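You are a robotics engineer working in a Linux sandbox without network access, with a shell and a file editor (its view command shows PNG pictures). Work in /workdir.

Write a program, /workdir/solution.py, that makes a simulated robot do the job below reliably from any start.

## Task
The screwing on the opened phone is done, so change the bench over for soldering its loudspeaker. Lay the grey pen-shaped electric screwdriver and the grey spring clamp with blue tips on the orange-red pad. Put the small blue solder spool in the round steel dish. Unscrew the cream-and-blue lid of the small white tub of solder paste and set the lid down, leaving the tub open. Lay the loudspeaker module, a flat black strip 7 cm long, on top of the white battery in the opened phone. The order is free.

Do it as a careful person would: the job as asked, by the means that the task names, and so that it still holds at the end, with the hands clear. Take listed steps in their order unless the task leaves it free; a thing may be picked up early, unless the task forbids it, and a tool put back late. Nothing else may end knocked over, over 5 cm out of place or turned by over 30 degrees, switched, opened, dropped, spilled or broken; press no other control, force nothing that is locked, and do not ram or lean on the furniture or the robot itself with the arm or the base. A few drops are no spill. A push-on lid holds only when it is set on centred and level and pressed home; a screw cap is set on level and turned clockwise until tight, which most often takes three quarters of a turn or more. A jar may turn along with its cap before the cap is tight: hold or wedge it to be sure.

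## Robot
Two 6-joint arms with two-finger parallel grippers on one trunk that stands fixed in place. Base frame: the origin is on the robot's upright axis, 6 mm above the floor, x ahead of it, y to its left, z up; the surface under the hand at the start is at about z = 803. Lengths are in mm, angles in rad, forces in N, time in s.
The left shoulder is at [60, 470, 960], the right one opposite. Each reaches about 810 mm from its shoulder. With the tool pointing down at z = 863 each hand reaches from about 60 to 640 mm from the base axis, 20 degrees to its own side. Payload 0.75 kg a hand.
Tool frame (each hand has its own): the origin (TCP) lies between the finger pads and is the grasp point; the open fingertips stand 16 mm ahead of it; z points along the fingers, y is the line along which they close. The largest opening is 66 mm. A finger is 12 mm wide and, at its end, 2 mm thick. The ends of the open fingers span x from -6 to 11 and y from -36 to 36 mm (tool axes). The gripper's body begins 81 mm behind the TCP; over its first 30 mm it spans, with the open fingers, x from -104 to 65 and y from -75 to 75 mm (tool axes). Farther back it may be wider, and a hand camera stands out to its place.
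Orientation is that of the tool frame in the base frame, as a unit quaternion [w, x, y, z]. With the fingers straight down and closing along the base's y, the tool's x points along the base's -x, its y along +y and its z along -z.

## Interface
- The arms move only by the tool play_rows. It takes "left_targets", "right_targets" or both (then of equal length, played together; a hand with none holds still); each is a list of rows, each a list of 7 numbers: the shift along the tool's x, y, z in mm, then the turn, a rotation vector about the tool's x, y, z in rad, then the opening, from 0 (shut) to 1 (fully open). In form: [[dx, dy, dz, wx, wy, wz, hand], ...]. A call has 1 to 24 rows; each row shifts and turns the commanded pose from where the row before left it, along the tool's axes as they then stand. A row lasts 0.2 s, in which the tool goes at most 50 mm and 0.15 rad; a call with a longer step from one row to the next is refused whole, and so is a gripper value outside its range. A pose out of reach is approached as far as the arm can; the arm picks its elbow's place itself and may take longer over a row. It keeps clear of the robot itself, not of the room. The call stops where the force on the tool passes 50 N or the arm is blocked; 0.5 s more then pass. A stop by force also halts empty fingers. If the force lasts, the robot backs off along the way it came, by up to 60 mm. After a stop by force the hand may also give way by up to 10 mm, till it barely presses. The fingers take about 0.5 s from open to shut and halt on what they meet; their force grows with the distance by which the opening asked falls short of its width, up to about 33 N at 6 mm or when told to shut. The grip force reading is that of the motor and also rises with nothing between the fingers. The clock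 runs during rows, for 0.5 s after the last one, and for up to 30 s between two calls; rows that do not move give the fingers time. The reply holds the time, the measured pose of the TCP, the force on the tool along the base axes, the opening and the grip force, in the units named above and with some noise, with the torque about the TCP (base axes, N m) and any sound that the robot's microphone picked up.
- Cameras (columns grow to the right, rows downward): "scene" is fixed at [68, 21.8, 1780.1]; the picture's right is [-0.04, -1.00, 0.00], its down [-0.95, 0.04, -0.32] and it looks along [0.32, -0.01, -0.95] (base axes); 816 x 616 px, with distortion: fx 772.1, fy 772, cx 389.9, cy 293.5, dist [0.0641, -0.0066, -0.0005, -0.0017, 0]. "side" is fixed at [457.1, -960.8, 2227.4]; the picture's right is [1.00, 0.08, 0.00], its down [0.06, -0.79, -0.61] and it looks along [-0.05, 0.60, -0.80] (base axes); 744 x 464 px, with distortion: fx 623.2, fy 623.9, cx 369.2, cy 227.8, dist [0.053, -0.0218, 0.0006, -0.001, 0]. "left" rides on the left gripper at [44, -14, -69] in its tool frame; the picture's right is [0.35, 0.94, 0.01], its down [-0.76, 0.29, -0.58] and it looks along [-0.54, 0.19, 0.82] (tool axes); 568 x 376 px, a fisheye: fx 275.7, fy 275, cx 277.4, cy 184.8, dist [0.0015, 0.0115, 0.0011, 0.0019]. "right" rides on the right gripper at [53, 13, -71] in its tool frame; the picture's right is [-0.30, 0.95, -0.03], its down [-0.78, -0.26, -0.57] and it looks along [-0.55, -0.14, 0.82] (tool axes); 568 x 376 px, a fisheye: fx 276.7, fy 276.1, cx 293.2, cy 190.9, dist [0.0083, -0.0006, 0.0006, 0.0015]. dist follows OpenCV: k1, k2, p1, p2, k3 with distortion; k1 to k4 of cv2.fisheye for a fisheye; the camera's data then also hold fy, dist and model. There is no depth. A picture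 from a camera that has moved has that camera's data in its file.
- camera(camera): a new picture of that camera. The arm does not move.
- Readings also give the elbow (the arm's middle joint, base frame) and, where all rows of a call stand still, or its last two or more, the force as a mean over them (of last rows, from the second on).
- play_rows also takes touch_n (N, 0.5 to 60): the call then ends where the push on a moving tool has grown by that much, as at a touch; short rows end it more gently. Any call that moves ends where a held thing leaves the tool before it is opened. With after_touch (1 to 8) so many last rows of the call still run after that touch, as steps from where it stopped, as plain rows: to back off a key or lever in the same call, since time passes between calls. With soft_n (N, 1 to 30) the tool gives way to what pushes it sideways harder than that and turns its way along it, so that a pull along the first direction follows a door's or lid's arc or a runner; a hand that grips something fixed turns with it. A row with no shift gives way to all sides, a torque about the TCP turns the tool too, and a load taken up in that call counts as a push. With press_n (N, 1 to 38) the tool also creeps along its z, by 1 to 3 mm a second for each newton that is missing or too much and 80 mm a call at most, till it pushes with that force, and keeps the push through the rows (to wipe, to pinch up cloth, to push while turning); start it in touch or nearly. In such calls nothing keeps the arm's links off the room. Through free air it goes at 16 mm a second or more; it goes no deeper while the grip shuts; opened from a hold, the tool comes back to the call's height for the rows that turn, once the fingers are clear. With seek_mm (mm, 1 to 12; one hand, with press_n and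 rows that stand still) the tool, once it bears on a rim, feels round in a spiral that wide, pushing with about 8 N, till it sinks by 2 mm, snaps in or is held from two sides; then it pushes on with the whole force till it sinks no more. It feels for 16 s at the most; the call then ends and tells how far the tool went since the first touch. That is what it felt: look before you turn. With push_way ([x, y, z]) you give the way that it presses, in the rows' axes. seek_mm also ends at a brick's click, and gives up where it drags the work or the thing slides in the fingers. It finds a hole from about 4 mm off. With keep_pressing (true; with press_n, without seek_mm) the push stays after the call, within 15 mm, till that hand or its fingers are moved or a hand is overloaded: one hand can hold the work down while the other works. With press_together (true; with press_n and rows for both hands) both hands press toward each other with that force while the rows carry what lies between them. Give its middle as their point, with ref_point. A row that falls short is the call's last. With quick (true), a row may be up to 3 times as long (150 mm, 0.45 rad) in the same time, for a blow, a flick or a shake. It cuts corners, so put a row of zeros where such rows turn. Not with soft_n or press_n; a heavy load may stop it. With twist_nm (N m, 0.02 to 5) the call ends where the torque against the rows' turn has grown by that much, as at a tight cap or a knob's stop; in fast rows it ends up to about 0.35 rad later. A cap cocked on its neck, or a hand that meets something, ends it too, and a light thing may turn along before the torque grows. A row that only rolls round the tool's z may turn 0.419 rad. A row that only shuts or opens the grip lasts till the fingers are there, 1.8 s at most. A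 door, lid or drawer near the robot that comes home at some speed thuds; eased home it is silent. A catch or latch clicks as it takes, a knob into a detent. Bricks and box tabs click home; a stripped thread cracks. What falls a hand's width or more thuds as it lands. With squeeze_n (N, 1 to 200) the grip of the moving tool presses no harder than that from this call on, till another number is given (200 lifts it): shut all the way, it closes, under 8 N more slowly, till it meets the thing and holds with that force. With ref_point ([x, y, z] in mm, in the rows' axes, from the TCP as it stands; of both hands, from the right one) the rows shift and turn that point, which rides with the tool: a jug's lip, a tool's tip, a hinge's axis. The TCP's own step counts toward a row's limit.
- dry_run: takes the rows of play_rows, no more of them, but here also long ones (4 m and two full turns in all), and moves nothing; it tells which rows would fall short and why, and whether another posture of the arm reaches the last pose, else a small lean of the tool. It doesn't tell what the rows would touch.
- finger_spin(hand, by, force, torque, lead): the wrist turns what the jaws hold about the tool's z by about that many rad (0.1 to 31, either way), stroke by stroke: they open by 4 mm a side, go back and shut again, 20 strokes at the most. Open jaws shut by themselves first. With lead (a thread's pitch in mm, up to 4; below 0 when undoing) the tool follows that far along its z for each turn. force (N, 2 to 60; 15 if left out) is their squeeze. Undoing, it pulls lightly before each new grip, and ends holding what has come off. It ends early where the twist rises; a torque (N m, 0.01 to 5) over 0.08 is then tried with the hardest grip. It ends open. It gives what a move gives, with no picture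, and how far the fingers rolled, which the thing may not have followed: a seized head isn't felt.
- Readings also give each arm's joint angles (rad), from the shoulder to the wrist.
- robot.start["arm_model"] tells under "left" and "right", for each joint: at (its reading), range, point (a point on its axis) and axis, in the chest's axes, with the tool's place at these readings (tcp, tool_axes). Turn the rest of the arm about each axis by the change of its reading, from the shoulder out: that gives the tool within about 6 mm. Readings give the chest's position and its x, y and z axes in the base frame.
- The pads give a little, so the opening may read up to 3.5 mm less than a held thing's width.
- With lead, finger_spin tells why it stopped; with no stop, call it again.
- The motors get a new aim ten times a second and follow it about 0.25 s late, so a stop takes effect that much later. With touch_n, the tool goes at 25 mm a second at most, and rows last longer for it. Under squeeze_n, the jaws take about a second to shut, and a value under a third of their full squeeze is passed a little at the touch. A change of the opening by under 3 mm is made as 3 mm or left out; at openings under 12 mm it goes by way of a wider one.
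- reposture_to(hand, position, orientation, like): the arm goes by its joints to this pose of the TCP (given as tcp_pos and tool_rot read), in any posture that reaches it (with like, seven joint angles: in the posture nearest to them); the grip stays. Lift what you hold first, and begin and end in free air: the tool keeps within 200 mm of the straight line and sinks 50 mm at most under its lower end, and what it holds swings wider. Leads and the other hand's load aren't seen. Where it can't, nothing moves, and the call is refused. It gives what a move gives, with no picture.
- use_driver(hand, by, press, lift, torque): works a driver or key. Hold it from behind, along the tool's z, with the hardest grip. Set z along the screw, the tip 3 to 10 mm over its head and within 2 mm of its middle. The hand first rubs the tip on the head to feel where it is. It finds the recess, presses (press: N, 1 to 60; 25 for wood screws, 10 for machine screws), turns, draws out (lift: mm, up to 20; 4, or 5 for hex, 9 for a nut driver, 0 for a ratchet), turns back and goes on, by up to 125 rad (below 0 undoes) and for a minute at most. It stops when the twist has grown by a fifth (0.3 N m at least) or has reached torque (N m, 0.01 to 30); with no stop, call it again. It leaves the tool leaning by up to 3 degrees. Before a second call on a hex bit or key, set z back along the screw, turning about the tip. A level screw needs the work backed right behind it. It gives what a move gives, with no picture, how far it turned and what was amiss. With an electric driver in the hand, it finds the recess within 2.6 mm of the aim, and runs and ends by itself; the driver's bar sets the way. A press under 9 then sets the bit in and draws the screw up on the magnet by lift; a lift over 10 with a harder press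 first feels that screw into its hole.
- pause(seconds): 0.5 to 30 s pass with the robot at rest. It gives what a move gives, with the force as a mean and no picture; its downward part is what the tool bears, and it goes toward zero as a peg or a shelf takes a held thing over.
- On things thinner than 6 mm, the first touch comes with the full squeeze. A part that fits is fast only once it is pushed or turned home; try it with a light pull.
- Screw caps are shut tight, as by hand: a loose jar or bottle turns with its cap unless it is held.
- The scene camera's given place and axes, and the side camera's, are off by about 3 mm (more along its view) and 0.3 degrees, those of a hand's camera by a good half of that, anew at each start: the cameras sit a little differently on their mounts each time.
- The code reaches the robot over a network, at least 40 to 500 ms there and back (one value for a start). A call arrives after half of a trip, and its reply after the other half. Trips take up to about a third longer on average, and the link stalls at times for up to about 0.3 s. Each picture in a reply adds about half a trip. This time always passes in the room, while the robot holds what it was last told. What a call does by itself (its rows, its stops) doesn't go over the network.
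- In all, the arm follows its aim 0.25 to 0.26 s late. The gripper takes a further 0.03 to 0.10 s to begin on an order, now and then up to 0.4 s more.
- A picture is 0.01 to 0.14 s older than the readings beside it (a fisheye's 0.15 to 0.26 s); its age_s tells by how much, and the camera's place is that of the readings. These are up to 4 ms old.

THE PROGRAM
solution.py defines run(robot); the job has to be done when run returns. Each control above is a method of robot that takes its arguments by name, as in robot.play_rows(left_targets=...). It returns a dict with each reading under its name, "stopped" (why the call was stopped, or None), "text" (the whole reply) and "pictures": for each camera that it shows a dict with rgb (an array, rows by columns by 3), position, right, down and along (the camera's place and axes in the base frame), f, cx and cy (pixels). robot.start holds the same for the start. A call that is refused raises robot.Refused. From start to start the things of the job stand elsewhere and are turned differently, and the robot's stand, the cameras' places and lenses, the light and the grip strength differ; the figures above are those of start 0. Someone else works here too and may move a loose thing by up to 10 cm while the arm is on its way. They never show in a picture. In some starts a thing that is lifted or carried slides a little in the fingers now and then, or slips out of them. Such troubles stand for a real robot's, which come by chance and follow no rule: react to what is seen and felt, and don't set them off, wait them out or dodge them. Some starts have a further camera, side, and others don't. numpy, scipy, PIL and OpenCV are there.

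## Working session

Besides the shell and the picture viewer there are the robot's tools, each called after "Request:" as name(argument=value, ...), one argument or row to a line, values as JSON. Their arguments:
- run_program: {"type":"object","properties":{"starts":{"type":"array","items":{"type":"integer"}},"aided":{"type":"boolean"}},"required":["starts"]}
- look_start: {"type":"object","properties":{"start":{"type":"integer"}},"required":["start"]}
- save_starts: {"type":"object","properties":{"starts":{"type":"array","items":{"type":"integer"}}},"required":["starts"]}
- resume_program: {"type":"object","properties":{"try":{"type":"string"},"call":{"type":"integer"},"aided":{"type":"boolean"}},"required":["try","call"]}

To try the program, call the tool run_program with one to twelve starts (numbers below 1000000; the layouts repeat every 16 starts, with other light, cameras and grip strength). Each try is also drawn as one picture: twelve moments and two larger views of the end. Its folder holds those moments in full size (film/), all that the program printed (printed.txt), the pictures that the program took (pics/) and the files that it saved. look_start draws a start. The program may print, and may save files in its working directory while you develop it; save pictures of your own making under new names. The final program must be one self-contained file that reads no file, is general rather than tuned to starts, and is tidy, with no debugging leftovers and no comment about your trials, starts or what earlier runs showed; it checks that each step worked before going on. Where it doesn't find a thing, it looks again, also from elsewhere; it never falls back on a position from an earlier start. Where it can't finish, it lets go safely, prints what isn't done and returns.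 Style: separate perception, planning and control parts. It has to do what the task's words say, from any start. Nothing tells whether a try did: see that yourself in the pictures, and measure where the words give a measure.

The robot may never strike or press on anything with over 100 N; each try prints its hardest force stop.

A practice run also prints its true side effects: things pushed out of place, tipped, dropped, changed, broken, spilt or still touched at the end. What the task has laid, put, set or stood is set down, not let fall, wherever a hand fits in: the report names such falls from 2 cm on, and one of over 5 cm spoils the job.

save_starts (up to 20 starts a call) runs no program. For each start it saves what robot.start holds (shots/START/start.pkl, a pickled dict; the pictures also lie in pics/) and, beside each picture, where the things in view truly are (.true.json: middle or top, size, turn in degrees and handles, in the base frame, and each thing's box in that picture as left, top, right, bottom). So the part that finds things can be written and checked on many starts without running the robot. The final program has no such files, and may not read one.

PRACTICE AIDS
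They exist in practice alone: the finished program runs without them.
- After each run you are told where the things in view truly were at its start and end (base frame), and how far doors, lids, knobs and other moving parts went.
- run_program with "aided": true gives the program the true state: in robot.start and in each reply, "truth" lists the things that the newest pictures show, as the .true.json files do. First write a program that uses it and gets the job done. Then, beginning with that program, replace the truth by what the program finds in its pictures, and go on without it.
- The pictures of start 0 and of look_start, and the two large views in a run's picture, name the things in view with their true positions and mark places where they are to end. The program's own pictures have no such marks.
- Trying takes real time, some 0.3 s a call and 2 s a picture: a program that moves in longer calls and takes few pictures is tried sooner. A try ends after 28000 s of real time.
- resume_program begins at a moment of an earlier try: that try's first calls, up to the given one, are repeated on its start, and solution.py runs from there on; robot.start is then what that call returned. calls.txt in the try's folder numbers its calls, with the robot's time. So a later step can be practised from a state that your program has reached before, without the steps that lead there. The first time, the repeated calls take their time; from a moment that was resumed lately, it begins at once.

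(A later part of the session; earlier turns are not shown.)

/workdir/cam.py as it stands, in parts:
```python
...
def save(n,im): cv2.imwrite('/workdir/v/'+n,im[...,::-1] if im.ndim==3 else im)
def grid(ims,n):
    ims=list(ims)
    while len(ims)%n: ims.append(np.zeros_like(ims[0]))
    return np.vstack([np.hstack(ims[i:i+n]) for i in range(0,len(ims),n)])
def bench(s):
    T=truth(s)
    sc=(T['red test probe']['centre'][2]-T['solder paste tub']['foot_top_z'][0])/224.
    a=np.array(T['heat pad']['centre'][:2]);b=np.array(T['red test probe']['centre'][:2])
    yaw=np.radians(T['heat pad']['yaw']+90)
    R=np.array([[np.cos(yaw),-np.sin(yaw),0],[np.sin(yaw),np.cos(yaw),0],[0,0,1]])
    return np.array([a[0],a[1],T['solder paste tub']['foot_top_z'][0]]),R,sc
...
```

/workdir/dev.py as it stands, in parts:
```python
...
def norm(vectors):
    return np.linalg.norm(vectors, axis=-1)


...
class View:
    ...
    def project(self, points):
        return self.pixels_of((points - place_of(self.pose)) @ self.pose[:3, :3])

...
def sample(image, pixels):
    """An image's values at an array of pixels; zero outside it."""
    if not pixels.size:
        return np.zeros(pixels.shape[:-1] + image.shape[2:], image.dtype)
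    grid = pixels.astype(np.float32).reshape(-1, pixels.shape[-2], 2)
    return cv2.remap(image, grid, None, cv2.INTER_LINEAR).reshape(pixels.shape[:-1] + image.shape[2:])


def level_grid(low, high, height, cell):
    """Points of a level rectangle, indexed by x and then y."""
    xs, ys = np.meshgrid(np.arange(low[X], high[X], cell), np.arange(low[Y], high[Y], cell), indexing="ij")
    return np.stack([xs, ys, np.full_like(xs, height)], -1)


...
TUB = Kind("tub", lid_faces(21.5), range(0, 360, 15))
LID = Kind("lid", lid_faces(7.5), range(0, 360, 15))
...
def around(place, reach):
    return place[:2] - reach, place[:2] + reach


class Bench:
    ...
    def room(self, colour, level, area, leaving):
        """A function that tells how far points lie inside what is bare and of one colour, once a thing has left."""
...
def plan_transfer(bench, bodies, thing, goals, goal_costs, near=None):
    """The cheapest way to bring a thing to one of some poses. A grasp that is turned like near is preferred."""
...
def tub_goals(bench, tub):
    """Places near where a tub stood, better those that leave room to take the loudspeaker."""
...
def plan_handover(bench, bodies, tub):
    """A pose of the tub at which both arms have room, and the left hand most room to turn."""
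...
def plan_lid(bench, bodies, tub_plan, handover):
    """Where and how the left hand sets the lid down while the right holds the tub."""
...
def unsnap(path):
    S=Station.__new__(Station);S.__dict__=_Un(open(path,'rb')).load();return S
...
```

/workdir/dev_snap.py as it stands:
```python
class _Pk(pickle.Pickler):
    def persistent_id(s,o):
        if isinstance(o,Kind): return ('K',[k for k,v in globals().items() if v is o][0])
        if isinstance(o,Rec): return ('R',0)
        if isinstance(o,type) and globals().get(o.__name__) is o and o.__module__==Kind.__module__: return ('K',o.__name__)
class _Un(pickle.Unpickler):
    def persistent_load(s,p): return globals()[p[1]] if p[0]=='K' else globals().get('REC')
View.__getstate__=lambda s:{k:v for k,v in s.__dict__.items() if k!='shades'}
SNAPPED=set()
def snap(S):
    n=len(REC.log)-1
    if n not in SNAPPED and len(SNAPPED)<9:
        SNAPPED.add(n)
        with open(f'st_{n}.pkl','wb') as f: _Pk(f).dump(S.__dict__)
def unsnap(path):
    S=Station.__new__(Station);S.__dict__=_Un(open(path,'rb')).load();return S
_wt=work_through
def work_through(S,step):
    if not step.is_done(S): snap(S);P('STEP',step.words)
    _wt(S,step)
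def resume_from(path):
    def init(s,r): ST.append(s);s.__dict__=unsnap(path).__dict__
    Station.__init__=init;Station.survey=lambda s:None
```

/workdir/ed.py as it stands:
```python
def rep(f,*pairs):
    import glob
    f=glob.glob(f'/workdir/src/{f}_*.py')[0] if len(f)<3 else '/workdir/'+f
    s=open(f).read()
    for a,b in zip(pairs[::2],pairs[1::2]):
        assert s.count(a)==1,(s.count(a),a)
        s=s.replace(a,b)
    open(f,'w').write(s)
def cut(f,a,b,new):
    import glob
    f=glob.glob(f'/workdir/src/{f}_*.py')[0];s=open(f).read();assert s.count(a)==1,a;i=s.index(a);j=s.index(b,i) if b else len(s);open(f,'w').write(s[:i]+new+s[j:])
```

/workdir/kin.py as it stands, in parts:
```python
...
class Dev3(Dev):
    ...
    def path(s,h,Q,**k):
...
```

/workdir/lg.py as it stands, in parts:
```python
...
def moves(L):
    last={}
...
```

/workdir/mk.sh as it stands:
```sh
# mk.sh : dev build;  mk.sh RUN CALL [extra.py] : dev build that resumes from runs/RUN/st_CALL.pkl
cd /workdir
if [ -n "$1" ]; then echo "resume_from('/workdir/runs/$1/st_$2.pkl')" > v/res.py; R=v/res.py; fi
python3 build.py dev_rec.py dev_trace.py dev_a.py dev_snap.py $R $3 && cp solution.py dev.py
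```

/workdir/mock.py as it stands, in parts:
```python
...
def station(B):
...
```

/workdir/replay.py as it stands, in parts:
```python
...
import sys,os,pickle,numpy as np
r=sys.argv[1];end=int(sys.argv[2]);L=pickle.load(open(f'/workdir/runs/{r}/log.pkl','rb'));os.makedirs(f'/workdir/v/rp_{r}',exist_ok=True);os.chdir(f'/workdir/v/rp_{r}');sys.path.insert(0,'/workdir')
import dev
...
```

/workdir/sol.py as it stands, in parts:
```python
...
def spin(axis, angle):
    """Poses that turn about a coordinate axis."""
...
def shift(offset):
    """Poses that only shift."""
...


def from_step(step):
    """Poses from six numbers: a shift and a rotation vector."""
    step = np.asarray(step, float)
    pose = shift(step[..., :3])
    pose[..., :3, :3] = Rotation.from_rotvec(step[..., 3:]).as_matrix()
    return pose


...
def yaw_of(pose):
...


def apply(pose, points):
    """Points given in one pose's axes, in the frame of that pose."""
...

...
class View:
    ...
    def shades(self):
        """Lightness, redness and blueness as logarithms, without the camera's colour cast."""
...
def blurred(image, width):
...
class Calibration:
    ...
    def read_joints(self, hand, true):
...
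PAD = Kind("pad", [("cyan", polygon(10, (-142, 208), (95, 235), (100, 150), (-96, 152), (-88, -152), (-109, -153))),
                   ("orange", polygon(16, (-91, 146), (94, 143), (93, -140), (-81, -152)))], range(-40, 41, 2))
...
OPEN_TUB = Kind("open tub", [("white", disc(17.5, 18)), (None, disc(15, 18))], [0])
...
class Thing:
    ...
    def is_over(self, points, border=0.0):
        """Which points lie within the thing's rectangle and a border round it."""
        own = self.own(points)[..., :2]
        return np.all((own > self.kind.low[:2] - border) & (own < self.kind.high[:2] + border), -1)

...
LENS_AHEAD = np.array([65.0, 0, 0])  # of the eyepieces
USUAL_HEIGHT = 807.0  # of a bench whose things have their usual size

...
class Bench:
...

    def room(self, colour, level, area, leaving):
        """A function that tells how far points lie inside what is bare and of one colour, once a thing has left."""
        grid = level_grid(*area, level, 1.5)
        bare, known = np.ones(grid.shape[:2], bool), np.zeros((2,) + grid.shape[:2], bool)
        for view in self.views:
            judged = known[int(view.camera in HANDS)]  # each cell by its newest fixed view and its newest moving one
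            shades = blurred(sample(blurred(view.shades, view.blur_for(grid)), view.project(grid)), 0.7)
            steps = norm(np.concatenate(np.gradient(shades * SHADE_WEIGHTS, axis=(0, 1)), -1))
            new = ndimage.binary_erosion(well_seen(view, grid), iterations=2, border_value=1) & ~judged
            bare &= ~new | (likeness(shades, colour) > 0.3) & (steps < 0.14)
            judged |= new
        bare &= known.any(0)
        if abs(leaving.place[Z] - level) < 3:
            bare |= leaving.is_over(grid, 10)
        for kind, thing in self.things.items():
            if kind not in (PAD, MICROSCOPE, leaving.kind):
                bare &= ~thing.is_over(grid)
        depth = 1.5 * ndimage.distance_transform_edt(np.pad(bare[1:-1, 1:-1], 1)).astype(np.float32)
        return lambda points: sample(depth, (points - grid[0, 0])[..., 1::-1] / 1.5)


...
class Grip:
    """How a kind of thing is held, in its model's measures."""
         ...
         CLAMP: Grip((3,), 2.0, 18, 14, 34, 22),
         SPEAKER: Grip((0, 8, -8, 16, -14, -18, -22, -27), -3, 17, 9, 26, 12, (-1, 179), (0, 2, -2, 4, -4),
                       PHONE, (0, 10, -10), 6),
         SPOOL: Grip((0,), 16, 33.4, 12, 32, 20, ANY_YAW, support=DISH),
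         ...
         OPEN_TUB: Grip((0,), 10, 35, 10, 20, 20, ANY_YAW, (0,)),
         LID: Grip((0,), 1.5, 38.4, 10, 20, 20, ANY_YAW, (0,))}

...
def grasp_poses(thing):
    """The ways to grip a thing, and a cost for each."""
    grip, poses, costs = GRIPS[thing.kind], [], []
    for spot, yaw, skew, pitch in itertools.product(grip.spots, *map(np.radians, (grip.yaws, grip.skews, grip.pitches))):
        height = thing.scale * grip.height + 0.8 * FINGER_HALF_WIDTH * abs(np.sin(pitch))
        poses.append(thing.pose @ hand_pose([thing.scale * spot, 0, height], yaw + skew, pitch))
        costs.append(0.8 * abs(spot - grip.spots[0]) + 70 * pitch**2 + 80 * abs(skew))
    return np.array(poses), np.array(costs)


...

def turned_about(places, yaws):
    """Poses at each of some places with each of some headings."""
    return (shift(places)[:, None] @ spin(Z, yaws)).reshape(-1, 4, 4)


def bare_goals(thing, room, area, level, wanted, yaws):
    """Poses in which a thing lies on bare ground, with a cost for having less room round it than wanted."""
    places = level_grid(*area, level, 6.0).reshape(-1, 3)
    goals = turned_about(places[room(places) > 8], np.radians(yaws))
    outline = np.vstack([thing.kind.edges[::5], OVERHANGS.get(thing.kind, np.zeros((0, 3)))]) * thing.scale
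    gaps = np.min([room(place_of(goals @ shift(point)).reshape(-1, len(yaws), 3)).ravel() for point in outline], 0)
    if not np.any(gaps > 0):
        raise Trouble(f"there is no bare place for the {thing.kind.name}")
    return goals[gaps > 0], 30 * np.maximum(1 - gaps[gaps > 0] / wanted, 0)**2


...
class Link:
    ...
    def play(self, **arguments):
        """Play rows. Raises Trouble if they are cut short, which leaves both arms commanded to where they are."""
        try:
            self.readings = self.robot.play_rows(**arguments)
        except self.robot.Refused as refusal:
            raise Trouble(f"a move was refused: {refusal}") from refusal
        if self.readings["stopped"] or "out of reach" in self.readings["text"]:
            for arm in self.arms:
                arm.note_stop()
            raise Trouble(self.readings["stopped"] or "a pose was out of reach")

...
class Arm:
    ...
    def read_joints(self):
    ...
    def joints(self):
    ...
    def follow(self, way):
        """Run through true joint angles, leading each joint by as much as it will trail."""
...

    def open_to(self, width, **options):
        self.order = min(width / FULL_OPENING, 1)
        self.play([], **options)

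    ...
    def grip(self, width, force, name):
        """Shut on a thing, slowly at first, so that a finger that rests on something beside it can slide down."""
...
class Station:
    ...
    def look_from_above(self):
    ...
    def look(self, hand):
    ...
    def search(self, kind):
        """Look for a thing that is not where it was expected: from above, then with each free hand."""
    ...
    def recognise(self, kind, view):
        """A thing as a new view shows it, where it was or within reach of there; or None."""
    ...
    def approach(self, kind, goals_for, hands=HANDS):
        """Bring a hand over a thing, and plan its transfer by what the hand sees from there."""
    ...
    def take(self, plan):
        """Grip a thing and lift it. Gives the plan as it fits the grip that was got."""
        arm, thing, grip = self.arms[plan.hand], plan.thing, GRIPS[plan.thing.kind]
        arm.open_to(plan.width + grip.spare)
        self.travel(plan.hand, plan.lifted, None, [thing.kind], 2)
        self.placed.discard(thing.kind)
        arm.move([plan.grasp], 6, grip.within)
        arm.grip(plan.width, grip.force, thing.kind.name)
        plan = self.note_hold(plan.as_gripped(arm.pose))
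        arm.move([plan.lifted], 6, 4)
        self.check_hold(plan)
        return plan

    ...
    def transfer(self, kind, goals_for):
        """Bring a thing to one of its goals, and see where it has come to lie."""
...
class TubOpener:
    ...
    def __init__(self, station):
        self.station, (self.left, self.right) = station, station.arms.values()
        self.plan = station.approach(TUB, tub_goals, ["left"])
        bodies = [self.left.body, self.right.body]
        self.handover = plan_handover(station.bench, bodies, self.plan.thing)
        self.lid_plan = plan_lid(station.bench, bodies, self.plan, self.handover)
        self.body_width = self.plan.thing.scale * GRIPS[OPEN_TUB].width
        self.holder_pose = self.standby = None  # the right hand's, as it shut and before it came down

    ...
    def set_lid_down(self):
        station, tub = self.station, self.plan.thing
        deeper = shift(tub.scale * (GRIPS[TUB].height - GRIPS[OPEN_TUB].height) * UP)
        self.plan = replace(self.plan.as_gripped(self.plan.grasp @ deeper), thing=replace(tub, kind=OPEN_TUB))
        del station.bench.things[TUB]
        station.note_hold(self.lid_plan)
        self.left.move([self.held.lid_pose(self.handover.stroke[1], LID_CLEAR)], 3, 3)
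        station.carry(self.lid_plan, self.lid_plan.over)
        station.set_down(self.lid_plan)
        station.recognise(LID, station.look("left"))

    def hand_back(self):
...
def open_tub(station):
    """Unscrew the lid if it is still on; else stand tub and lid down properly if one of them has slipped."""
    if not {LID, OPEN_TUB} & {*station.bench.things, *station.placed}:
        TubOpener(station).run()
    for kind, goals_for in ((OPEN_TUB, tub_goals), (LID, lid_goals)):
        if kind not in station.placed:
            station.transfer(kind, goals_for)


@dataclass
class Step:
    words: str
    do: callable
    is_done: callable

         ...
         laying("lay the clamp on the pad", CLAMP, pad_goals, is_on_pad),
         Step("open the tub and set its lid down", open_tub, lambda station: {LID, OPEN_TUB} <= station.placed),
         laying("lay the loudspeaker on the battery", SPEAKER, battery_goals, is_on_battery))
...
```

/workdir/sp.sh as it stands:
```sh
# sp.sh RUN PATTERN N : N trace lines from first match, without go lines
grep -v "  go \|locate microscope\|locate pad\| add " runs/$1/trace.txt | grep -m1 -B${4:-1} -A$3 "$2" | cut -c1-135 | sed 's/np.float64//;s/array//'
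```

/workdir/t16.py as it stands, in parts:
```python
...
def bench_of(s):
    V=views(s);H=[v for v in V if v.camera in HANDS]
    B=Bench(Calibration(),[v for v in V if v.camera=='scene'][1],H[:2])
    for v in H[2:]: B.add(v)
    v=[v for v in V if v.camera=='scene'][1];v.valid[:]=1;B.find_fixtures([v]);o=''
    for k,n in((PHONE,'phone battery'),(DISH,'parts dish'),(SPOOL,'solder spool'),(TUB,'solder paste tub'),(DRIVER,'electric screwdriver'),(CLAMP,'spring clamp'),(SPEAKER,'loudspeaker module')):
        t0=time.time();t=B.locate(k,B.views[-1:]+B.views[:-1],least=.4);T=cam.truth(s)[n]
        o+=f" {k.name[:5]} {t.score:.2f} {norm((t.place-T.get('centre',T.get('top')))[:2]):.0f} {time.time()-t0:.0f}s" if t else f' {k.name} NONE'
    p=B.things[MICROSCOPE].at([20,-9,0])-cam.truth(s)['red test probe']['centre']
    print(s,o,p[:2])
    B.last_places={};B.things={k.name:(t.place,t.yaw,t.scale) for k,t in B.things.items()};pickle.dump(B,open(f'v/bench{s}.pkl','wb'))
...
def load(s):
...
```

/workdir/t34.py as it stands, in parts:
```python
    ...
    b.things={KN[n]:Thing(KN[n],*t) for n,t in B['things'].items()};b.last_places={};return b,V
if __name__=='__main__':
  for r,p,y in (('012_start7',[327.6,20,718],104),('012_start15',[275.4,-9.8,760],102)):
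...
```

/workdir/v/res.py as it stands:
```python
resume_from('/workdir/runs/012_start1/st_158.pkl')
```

```bash
cd /workdir && export OMP_NUM_THREADS=1 OPENBLAS_NUM_THREADS=1; python3 lg.py 017_start27 | grep "tub\|louds" | cut -c1-110 | sed 's/play_rows//;s/solder paste//' ; sh sp.sh 017_start27 " HO " 44 | cut -c1-120; echo; python3 lg.py 017_start24 | grep "louds" | cut -c1-110;  sh sp.sh 017_start24 "approach loud" 16 | cut -c1-120
```

```text
104   tub [374. 150. 726. -89.] -> [373. 151. 742. -90.]
104  tub lid [374. 150. 736. -70.] -> [373. 151. 752. -71.]
105   tub [373. 151. 742. -90.] -> [366.  96. 759. -57.]
105  tub lid [373. 151. 752. -71.] -> [365. 101. 767. -36.]
124  tub lid [365. 101. 767. -36.] -> [365. 100. 768.  -6.]
125  tub lid [365. 100. 768.  -6.] -> [364. 102. 769. 110.]
126   tub [366.  96. 759. -57.] -> [364.  98. 763. -57.]
126  tub lid [364. 102. 769. 110.] -> [363. 104. 773. 110.]
135  tub lid [363. 104. 773. 110.] -> [363. 103. 773. 146.]
136   tub [364.  98. 763. -57.] -> [365.  96. 763. -57.]
136  tub lid [363. 103. 773. 146.] -> [ 364.  103.  777. -104.]
137  tub lid [ 364.  103.  777. -104.] -> [ 363.  104.  786. -104.]
138  tub lid [ 363.  104.  786. -104.] -> [ 362.  107.  785. -105.]
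139  tub lid [ 362.  107.  785. -105.] -> [ 338.  122.  773. -137.]
140  tub lid [ 338.  122.  773. -137.] -> [275. 168. 742. 129.]
141  tub lid [275. 168. 742. 129.] -> [275. 167. 723. 128.]
158   tub [365.  96. 763. -57.] -> [373. 151. 742. -90.]
159   tub [373. 151. 742. -90.] -> [375. 148. 726. -90.]
174  loudspeaker module [399.  40. 720.   1.] -> [400.  41. 720.   7.]
175  loudspeaker module [400.  41. 720.   7.] -> [401.  40. 737.  10.]
176  loudspeaker module [401.  40. 737.  10.] -> [396.  43. 733.  10.]
177  loudspeaker module [396.  43. 733.  10.] -> [377. -40. 737. -40.]
180  loudspeaker module [377. -40. 737. -40.] -> [378. -43. 728. -40.]
105  move l 1 [365.2 101.4 764.1] miss [ 1.   1.6 -0.3] 0.4 F [13.3 -9.1 -9.8] w 32.3
105 HO [366.6  94.3 752.5] [ 100.5   31.8 -150.     0. ]
108  move r 1 [378.   40.5 786.7] miss [ 1.4  0.3 -0.5] 0.4 F [-10.5 -12.4   7.1] w 47.1
109  move r 1 [372.   69.4 768.1] miss [ 0.9 -0.2 -0.6] 0.7 F [-11.1 -13.4   8.2] w 47.1
111 offset [ 0.   0.  -0.5]
113  move r 2 [365.2  98.4 748.5] miss [-0.6  0.  -1.3] 0.4 F [ 13.3  14.1 -12.8] w 47.1
115  grip ((30.904941757672145), 200, 'tub') 29.6 24.2 [365.7  98.5 748.3]
115 holder [ 6.4 -0.9 -1.3]
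117  move l 2 [362.7 105.2 770.9] miss [-0.9  0.3 -0.4] 0.2 F [ 1.6 -0.6 -7.6] w 42.6
121  move l 1 [363.3 101.5 764.7] miss [-1.   0.7  0.2] 0.6 F [-3.5  0.6 -9.1] w 42.6
123  grip ((33.90713609984601), 200, 'lid') 32.3 25.5 [364.7 101.8 765.6]
125  rel [-0.3 -1.4 16.4] 32.3 29.6
126  rel [-0.1 -1.1 16.8] 32.3 29.6
130  move l 2 [363.7 106.9 777.4] miss [ 0.8 -0.4  0.6] 0.4 F [-2.1  1.7 -9. ] w 42.2
132  move l 1 [363.6 103.  768.8] miss [-0.2 -0.2 -1.1] 0.4 F [-9.5  9.6  4.9] w 42.2
134  grip ((33.90713609984601), 200, 'lid') 32.7 25.7 [364.6 103.  768.9]
136  rel [-0.9 -1.5 18.2] 32.7 29.6
137  rel [-5.3 -0.9 26.7] 32.7 29.6
138  move l 1 [363.5 107.2 780.9] miss [ 0.1 -1.2  0.9] 0.5 F [ 11.7 -10.   -7.7] w 32.7
140  move l 1 [276.2 169.4 736.9] miss [ 0.   1.6 -1.4] 0.4 F [ 4.4 -3.5  5.2] w 32.7
143  move l 1 [276.9 168.3 766.9] miss [-0.1  0.  -0.3] 0.4 F [ 1.  -1.8 -8.6] w 44.5
144 set_down 
146  locate lid ['l'] None 0.2s
146  locate lid ['l'] None 0.3s
148  move l 1 [363.5 108.7 778.4] miss [ 0.1  0.4 -1.7] 0.5 F [ 3.8 -2.2  5.2] w 42.6
150  move l 1 [364.9  98.5 764.2] miss [-0.4 -0.1  0.1] 0.4 F [-1.4  1.8 -8.6] w 42.6
152  grip ((30.904941757672145), 20, 'open tub') 30.0 17.0 [366.4  98.9 764.7]
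154  move r 1 [372.3  70.7 769.6] miss [ 0.3  0.9 -1.5] 0.4 F [ 12.2  15.1 -11.2] w 47.5
155  move r 1 [377.1  41.1 786.1] miss [ 0.5  0.9 -1. ] 0.2 F [  9.9  12.6 -11.3] w 47.5
157  move r 1 [ 300.1 -478.7  998.4] miss [ 0.1  1.3 -1.6] 0.5 F [ 2.2  1.5 -9.2] w 47.5
158  move l 1 [373.8 153.1 744.1] miss [-0.2  0.9 -0.6] 0.4 F [-12.   13.1   2.6] w 30.0
161  move l 1 [374.3 150.7 766.8] miss [-0.4  0.6 -0.4] 0.5 F [-2.4  2.2 -9.3] w 42.2
162 set_down 
164  locate open tub ['l'] (([375.8, 149.4, 719.3]), 6, 0.893, 0.96) 0.2s
164 STEP lay the loudspeaker on the battery
166  move l 3 [368.2  46.7 765.5] miss [-0.1  0.1 -1.5] 0.2 F [-12.7  19.7   2.7] w 66.1
168  locate loudspeaker ['l'] (([401.7,  43.1, 720. ]), 0, 0.912, 0.75) 0.4s
168 approach loudspeaker left cost 120 [-24.6   0.   -2.4] yaw 9 pitch 4 goal [377.6 -40.7 728.7]
171  move l 1 [375.9  42.4 740.3] miss [ 0.4 -0.2 -0. ] 0.0 F [-12.   17.3   3.3] w 25.8
172  move l 1 [375.8  42.9 717.8] miss [-1.3 -0.   0.3] 0.4 F [-13.4  16.9   7.8] w 25.5
174  grip ((15.495523148754907), 12, 'loudspeaker') 11.0 10.6 [376.8  41.6 717.5]
176  move l 1 [373.4  42.5 737.9] miss [-1.8  1.1 -2.4] 0.3 F [  8.5 -10.6  -8.5] w 11.0
176 take 
177  move l 2 [361.1 -20.5 740.1] miss [ 0.4  1.8 -1.1] 0.2 F [-14.5  24.8   3.7] w 10.6
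179  locate phone ['l'] None 0.6s
179  locate phone ['l'] None 0.4s

179 play_rows loudspeaker module [309.  92. 796.  -2.] -> [316.  88. 796.  -9.]
194 play_rows loudspeaker module [316.  88. 796.  -9.] -> [316.  87. 796.  -7.]
195 play_rows loudspeaker module [316.  87. 796.  -7.] -> [315.  87. 806.  -7.]
196 play_rows loudspeaker module [315.  87. 806.  -7.] -> [316.  85. 807.  -3.]
197 play_rows loudspeaker module [316.  85. 807.  -3.] -> [281.   0. 816.  93.]
200 play_rows loudspeaker module [281.   0. 816.  93.] -> [280.   0. 806.  92.]
173  locate loudspeaker ['l'] (([305.5,  90.6, 796. ]), 358, 0.994, 0.7) 0.3s
173 approach loudspeaker left cost 54 [-26.8  -0.   -2.6] yaw -1 pitch 4 goal [273.5  -0.9 806.1]
175  move l 1 [276.4  92.1 818.4] miss [-0.5  0.3 -0.9] 0.2 F [-6.1 12.3  2.7] w 25.9
176  move l 1 [278.4  90.8 794.7] miss [-0.3 -0.8  1.3] 0.3 F [ 1.2 -5.5 11.7] w 26.4
178  grip ((16.8929449350486), 12, 'loudspeaker') 18.7 9.8 [279.   92.5 794.7]
179  move l 1 [279.1  93.2 818.4] miss [ 1.9  0.6 -2.2] 0.2 F [-0.7 -0.4 -9.5] w 0.0
179 TROUBLE the loudspeaker slipped out of the fingers
181  move l 2 [273.5  96.3 842. ] miss [ 0.3  0.1 -2.1] 0.3 F [  7.6 -14.4  -4.9] w 11.0
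184  move l 1 [281.5  93.7 842.3] miss [ 0.3 -0.8 -1.8] 0.2 F [-7.4 13.   0.9] w 66.0
186  locate loudspeaker ['l'] (([311.5,  86.7, 797.1]), 351, 0.974, 0.57) 0.3s
187  move l 1 [279.7 106.4 843.2] miss [-0.1 -0.4 -1. ] 0.3 F [  7.6 -15.3  -3.7] w 66.0
189  locate loudspeaker ['l'] (([312.6,  86.3, 796.7]), 350, 0.999, 0.61) 0.4s
189 approach loudspeaker left cost 72 [-27.   -0.   -2.7] yaw -1 pitch 4 goal [273.5  -0.9 806.1]
191  move l 2 [286.1  91.3 810.8] miss [ 1.3  0.3 -1.2] 0.2 F [-4.8 11.5  3.1] w 25.9
192  move l 1 [286.5  90.  795. ] miss [ 0.5 -0.7  0.9] 0.3 F [ 3.4 -5.8 13.3] w 26.4
194  grip ((16.977929151522403), 12, 'loudspeaker') 12.5 9.7 [286.5  90.7 794.9]
195  move l 1 [286.2  90.4 809.6] miss [ 0.9 -0.5 -3.2] 0.2 F [ 2.8 -4.1 -8.6] w 12.2
195 take 
```

```bash
cd /workdir && export OMP_NUM_THREADS=1 OPENBLAS_NUM_THREADS=1 && ls runs/017_start27 | tr '\n' ' ' && cat > t35.py <<'E'
import os,sys;os.chdir('/workdir/v');sys.path.insert(0,'/workdir')
from dev import *
import dev,cam,glob
class _R: log=[0]
dev.REC=_R
def st(r,k):
    f=sorted(glob.glob(f'/workdir/runs/{r}/st_*.pkl'),key=lambda p:int(p.split('st_')[-1][:-4]));return unsnap(f[k])
if __name__=='__main__':
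  ims=[]
  for r in sys.argv[1:]:
    S=st(r,3);B=S.bench;tub=B.things[TUB];bodies=[a.body for a in S.arms.values()]
    p=plan_transfer(B,bodies[:1],tub,*tub_goals(B,tub));H=plan_handover(B,bodies,tub);lp=plan_lid(B,bodies,p,H)
    area=around(tub.place,170);room=B.room('wood',B.height,area,replace(tub,kind=LID));g=level_grid(area[0],area[1]-[70,0],B.height,.8)[::-1,::-1]
    v=[v for v in B.views if v.camera=='scene'][0];im=sample(v.rgb,v.project(g)).copy();d=room(g)
    im[(d>0)&(d<1.5)]=(0,255,0);im[np.abs(norm((g-lp.thing.place)[...,:2])-19*tub.scale)<.7]=(255,255,0);ims.append(im[:337,:425])
  cam.save('p.jpg',cam.grid(ims,3))
E
python3 t35.py 017_start{27,20,21,22,24,25}
```

```text
bench.pkl calls.txt film film.png follow.pkl log.pkl pics printed.txt solution.py st_164.pkl st_40.pkl st_59.pkl st_77.pkl st_94.pkl trace.txt 
```

View /workdir/v/p.jpg

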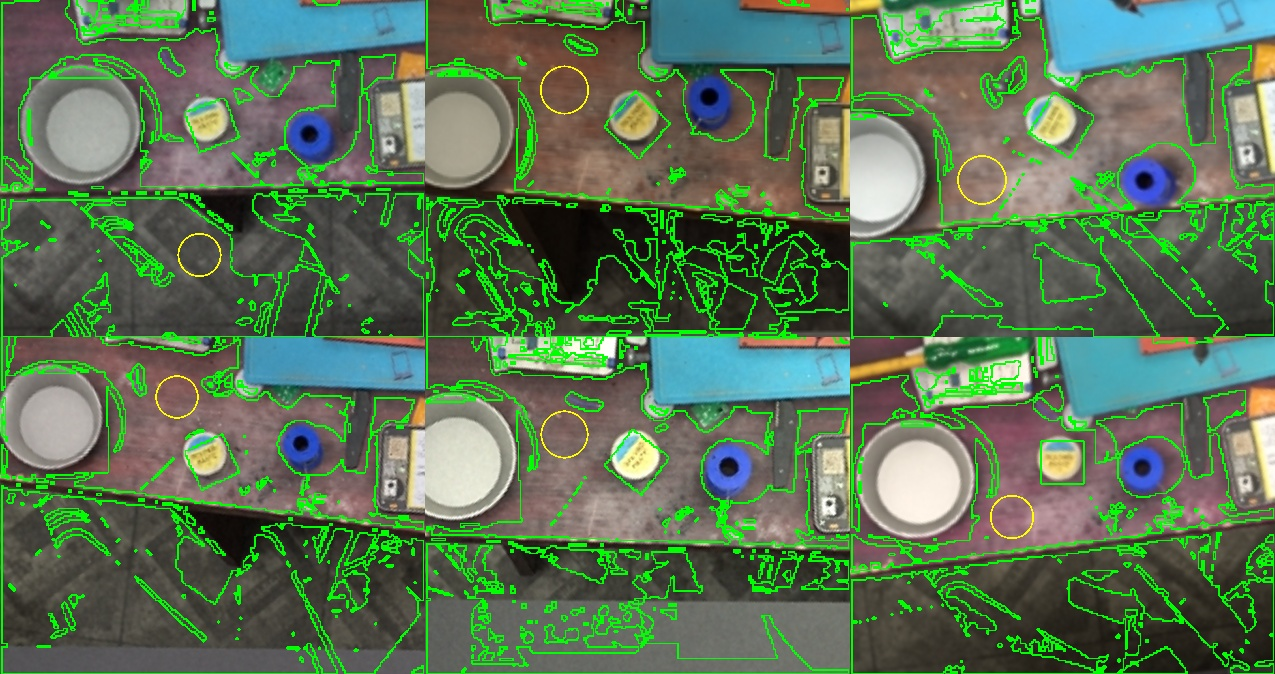

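```bash
cd /workdir && export OMP_NUM_THREADS=1 OPENBLAS_NUM_THREADS=1 && python3 - <<'E'
from ed import *
rep('d','''        """Which points lie within the thing's rectangle and a border round it."""
        own = self.own(points)[..., :2]
''','''        """Which points lie within the thing's circle or rectangle and a border round it."""
        own = self.own(points)[..., :2]
        if self.kind.is_round:
            return norm(own) < self.kind.radius + border
''')
rep('dd','''    def room(self, colour, level, area, leaving):
''','''    def front_edge(self):
        """A pose on the bench's front edge with x across it: the long straight line at which the red wood begins."""
        view, pad = next(view for view in self.views if view.camera == "scene"), self.things[PAD]
        lines = pad.pose @ turned_about(pad.scale * np.arange(-330, -200, 2)[:, None] * [1, 0, 0],
                                        np.radians(np.arange(-10, 10, 0.25)))
        sides = np.array([[(x, y, 0, 1) for y in range(-300, 400, 10)] for x in (-4, 4)])
        pixels = view.project(np.einsum("lij,spj->slpi", lines, sides)[..., :3])
        outer, inner = sample(blurred(view.shades[..., 1], 1.0), pixels)
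        return lines[np.sum(np.clip(inner - outer, -0.15, 0.15) * sample(view.valid, pixels).all(0), -1).argmax()]

    def room(self, colour, level, area, leaving):
''','''        bare &= known.any(0)
        if abs(leaving.place[Z] - level) < 3:
            bare |= leaving.is_over(grid, 10)
''','''        if colour == "wood":
            marks = ndimage.label(~bare)[0]
            bare |= np.bincount(marks.ravel())[marks] < SCRATCH_CELLS
        if abs(leaving.place[Z] - level) < 3:
            bare |= leaving.is_over(grid, 10)
        bare &= known.any(0) & (apply(np.linalg.inv(self.front_edge()), grid)[..., X] > 3)
''','''USUAL_HEIGHT = 807.0''','''SCRATCH_CELLS = 40  # smaller marks on the wood are no things
USUAL_HEIGHT = 807.0''')
cut('f','def turned_about(','def bare_goals','')
rep('a','def from_step(step):','''def turned_about(places, yaws):
    """Poses at each of some places with each of some headings."""
    return (shift(places)[:, None] @ spin(Z, yaws)).reshape(-1, 4, 4)


def from_step(step):''')
E
sh mk.sh; cat > t36.py <<'E'
from t16 import *
for s in S:
    B=load(s);t=time.time();E=B.front_edge();L=np.linalg.inv(B.things[PAD].pose)@E;print(s,round(L[0,3]/B.scale),round(np.degrees(yaw_of(L)),1),round(time.time()-t,2),end=' | ')
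E
python3 t36.py; python3 t35.py 017_start{27,20,21,22,24,25}
```

```text
1 -262 0.3 0.16 | 2 -258 -0.5 0.13 | 3 -258 -0.2 0.1 | 4 -260 0.5 0.13 | 5 -254 0.0 0.1 | 7 -259 0.0 0.12 | 8 -254 -0.7 0.1 | 9 -259 -0.0 0.1 | 10 -258 0.3 0.11 | 12 -259 0.2 0.12 | 14 -255 0.2 0.12 | 15 -255 0.3 0.13 | 
```

View /workdir/v/p.jpg

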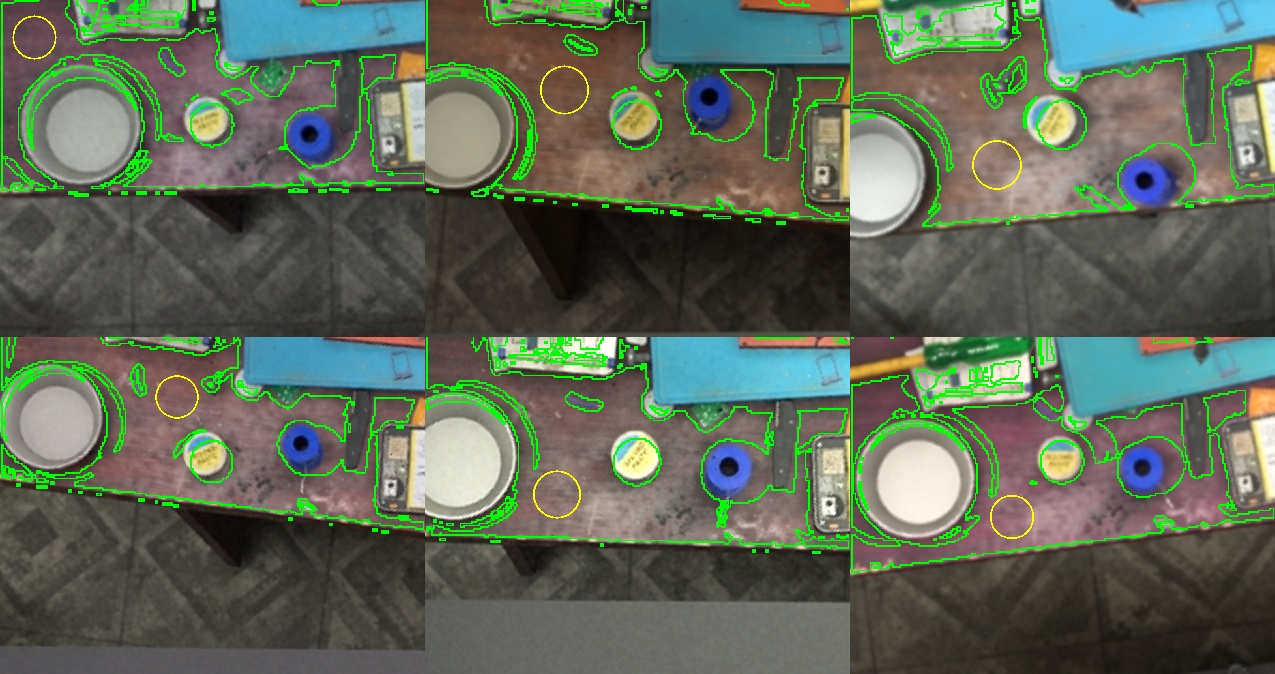

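```bash
cd /workdir && export OMP_NUM_THREADS=1 OPENBLAS_NUM_THREADS=1 && python3 - <<'E'
from ed import *
rep('dd','grid)[..., X] > 3)','grid)[..., X] > 8)')
rep('f','LID: Grip((0,), 1.5, 38.4, 10, 20, 20','LID: Grip((0,), 1.5, 38.4, 10, 36, 20','-27), -3, 17,','-27), -4.5, 17,','PHONE, (0, 10, -10), 6)','PHONE, (0, 10, -10), 7)',
'costs.append(0.8 * abs(spot - grip.spots[0]) + 70','costs.append(0.25 * abs(spot - grip.spots[0])**1.5 + 70')
rep('g','''    def open_to(self, width, **options):
''','''    def ease(self):
        """Stay in place, but press no more on what the hand touches."""
        self.aim, self.sense = self.read_joints(), np.zeros(6)
        self.follow(self.joints[None])

    def open_to(self, width, **options):
''')
rep('h','''        arm.grip(plan.width, grip.force, thing.kind.name)
''','''        if grip.height < 0:
            arm.ease()
        arm.grip(plan.width, grip.force, thing.kind.name)
''')
rep('i','''        self.plan = station.approach(TUB''','''        station.look_from_above()
        self.plan = station.approach(TUB''','''        station.recognise(LID, station.look("left"))
''','''        if not station.recognise(LID, station.look("left")):
            del station.bench.things[LID]
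''','''        if kind not in station.placed:
            station.transfer(kind, goals_for)
''','''        if kind not in station.placed:
            station.transfer(kind, goals_for)
        elif kind not in station.bench.things:
            station.search(kind)


def is_tub_open(station):
    return {LID, OPEN_TUB} <= station.placed & {*station.bench.things}
''','lambda station: {LID, OPEN_TUB} <= station.placed)','is_tub_open)')
E
sh mk.sh; grep -n "\.kind\b" src/*.py | grep -v "kind\.\(edges\|name\|radius\|tangents\|spots\|low\|high\|level\|faces\|is_round\|size\)" | cut -c1-170 | sed 's/  */ /g'
```

```text
src/dd_bench.py:91: if thing.kind is SPEAKER and phone:
src/dd_bench.py:121: self.things[thing.kind], self.last_places[thing.kind] = thing, thing.place
src/dd_bench.py:125: return thing.kind is SPEAKER and DRIVER in self.things and self.things[DRIVER].covers(thing.place)
src/dd_bench.py:155: if kind not in (PAD, MICROSCOPE, leaving.kind):
src/f_plans.py:56: return self.thing.scale * GRIPS[self.thing.kind].width
src/f_plans.py:90: kind = thing.kind
src/f_plans.py:120: grip, poses, costs = GRIPS[thing.kind], [], []
src/f_plans.py:141: grip = GRIPS[thing.kind]
src/f_plans.py:143: obstacles(bench, [thing.kind, grip.support]), other)
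src/f_plans.py:155: grip, plans = GRIPS[thing.kind], []
src/f_plans.py:163: obstacles(bench, [thing.kind]))
src/f_plans.py:214: area, level = around(pad.place, 170), bench.ground(thing.kind, pad.place)
src/h_station.py:143: arm, thing, grip = self.arms[plan.hand], plan.thing, GRIPS[plan.thing.kind]
src/h_station.py:145: self.travel(plan.hand, plan.lifted, None, [thing.kind], 2)
src/h_station.py:146: self.placed.discard(thing.kind)
src/h_station.py:167: floor = plan.thing.scale * GRIPS[plan.thing.kind].lift - MARGIN - 3
src/h_station.py:168: self.travel(plan.hand, goal, floor, [plan.thing.kind], 2.5)
src/h_station.py:177: self.placed.add(plan.thing.kind)
src/h_station.py:183: self.arms[hand].let_go(GRIPS[plan.thing.kind].spare)
src/h_station.py:187: expected = self.bench.things[GRIPS[plan.thing.kind].support]
src/h_station.py:189: seen = self.recognise(expected.kind, view)
src/h_station.py:192: self.search(expected.kind)
src/h_station.py:218: arm.go([shift((self.bench.ground(plan.thing.kind, place) - place[Z]) * UP) @ arm.pose], 4)
src/i_job.py:102: station, kind = self.station, self.plan.thing.kind
```

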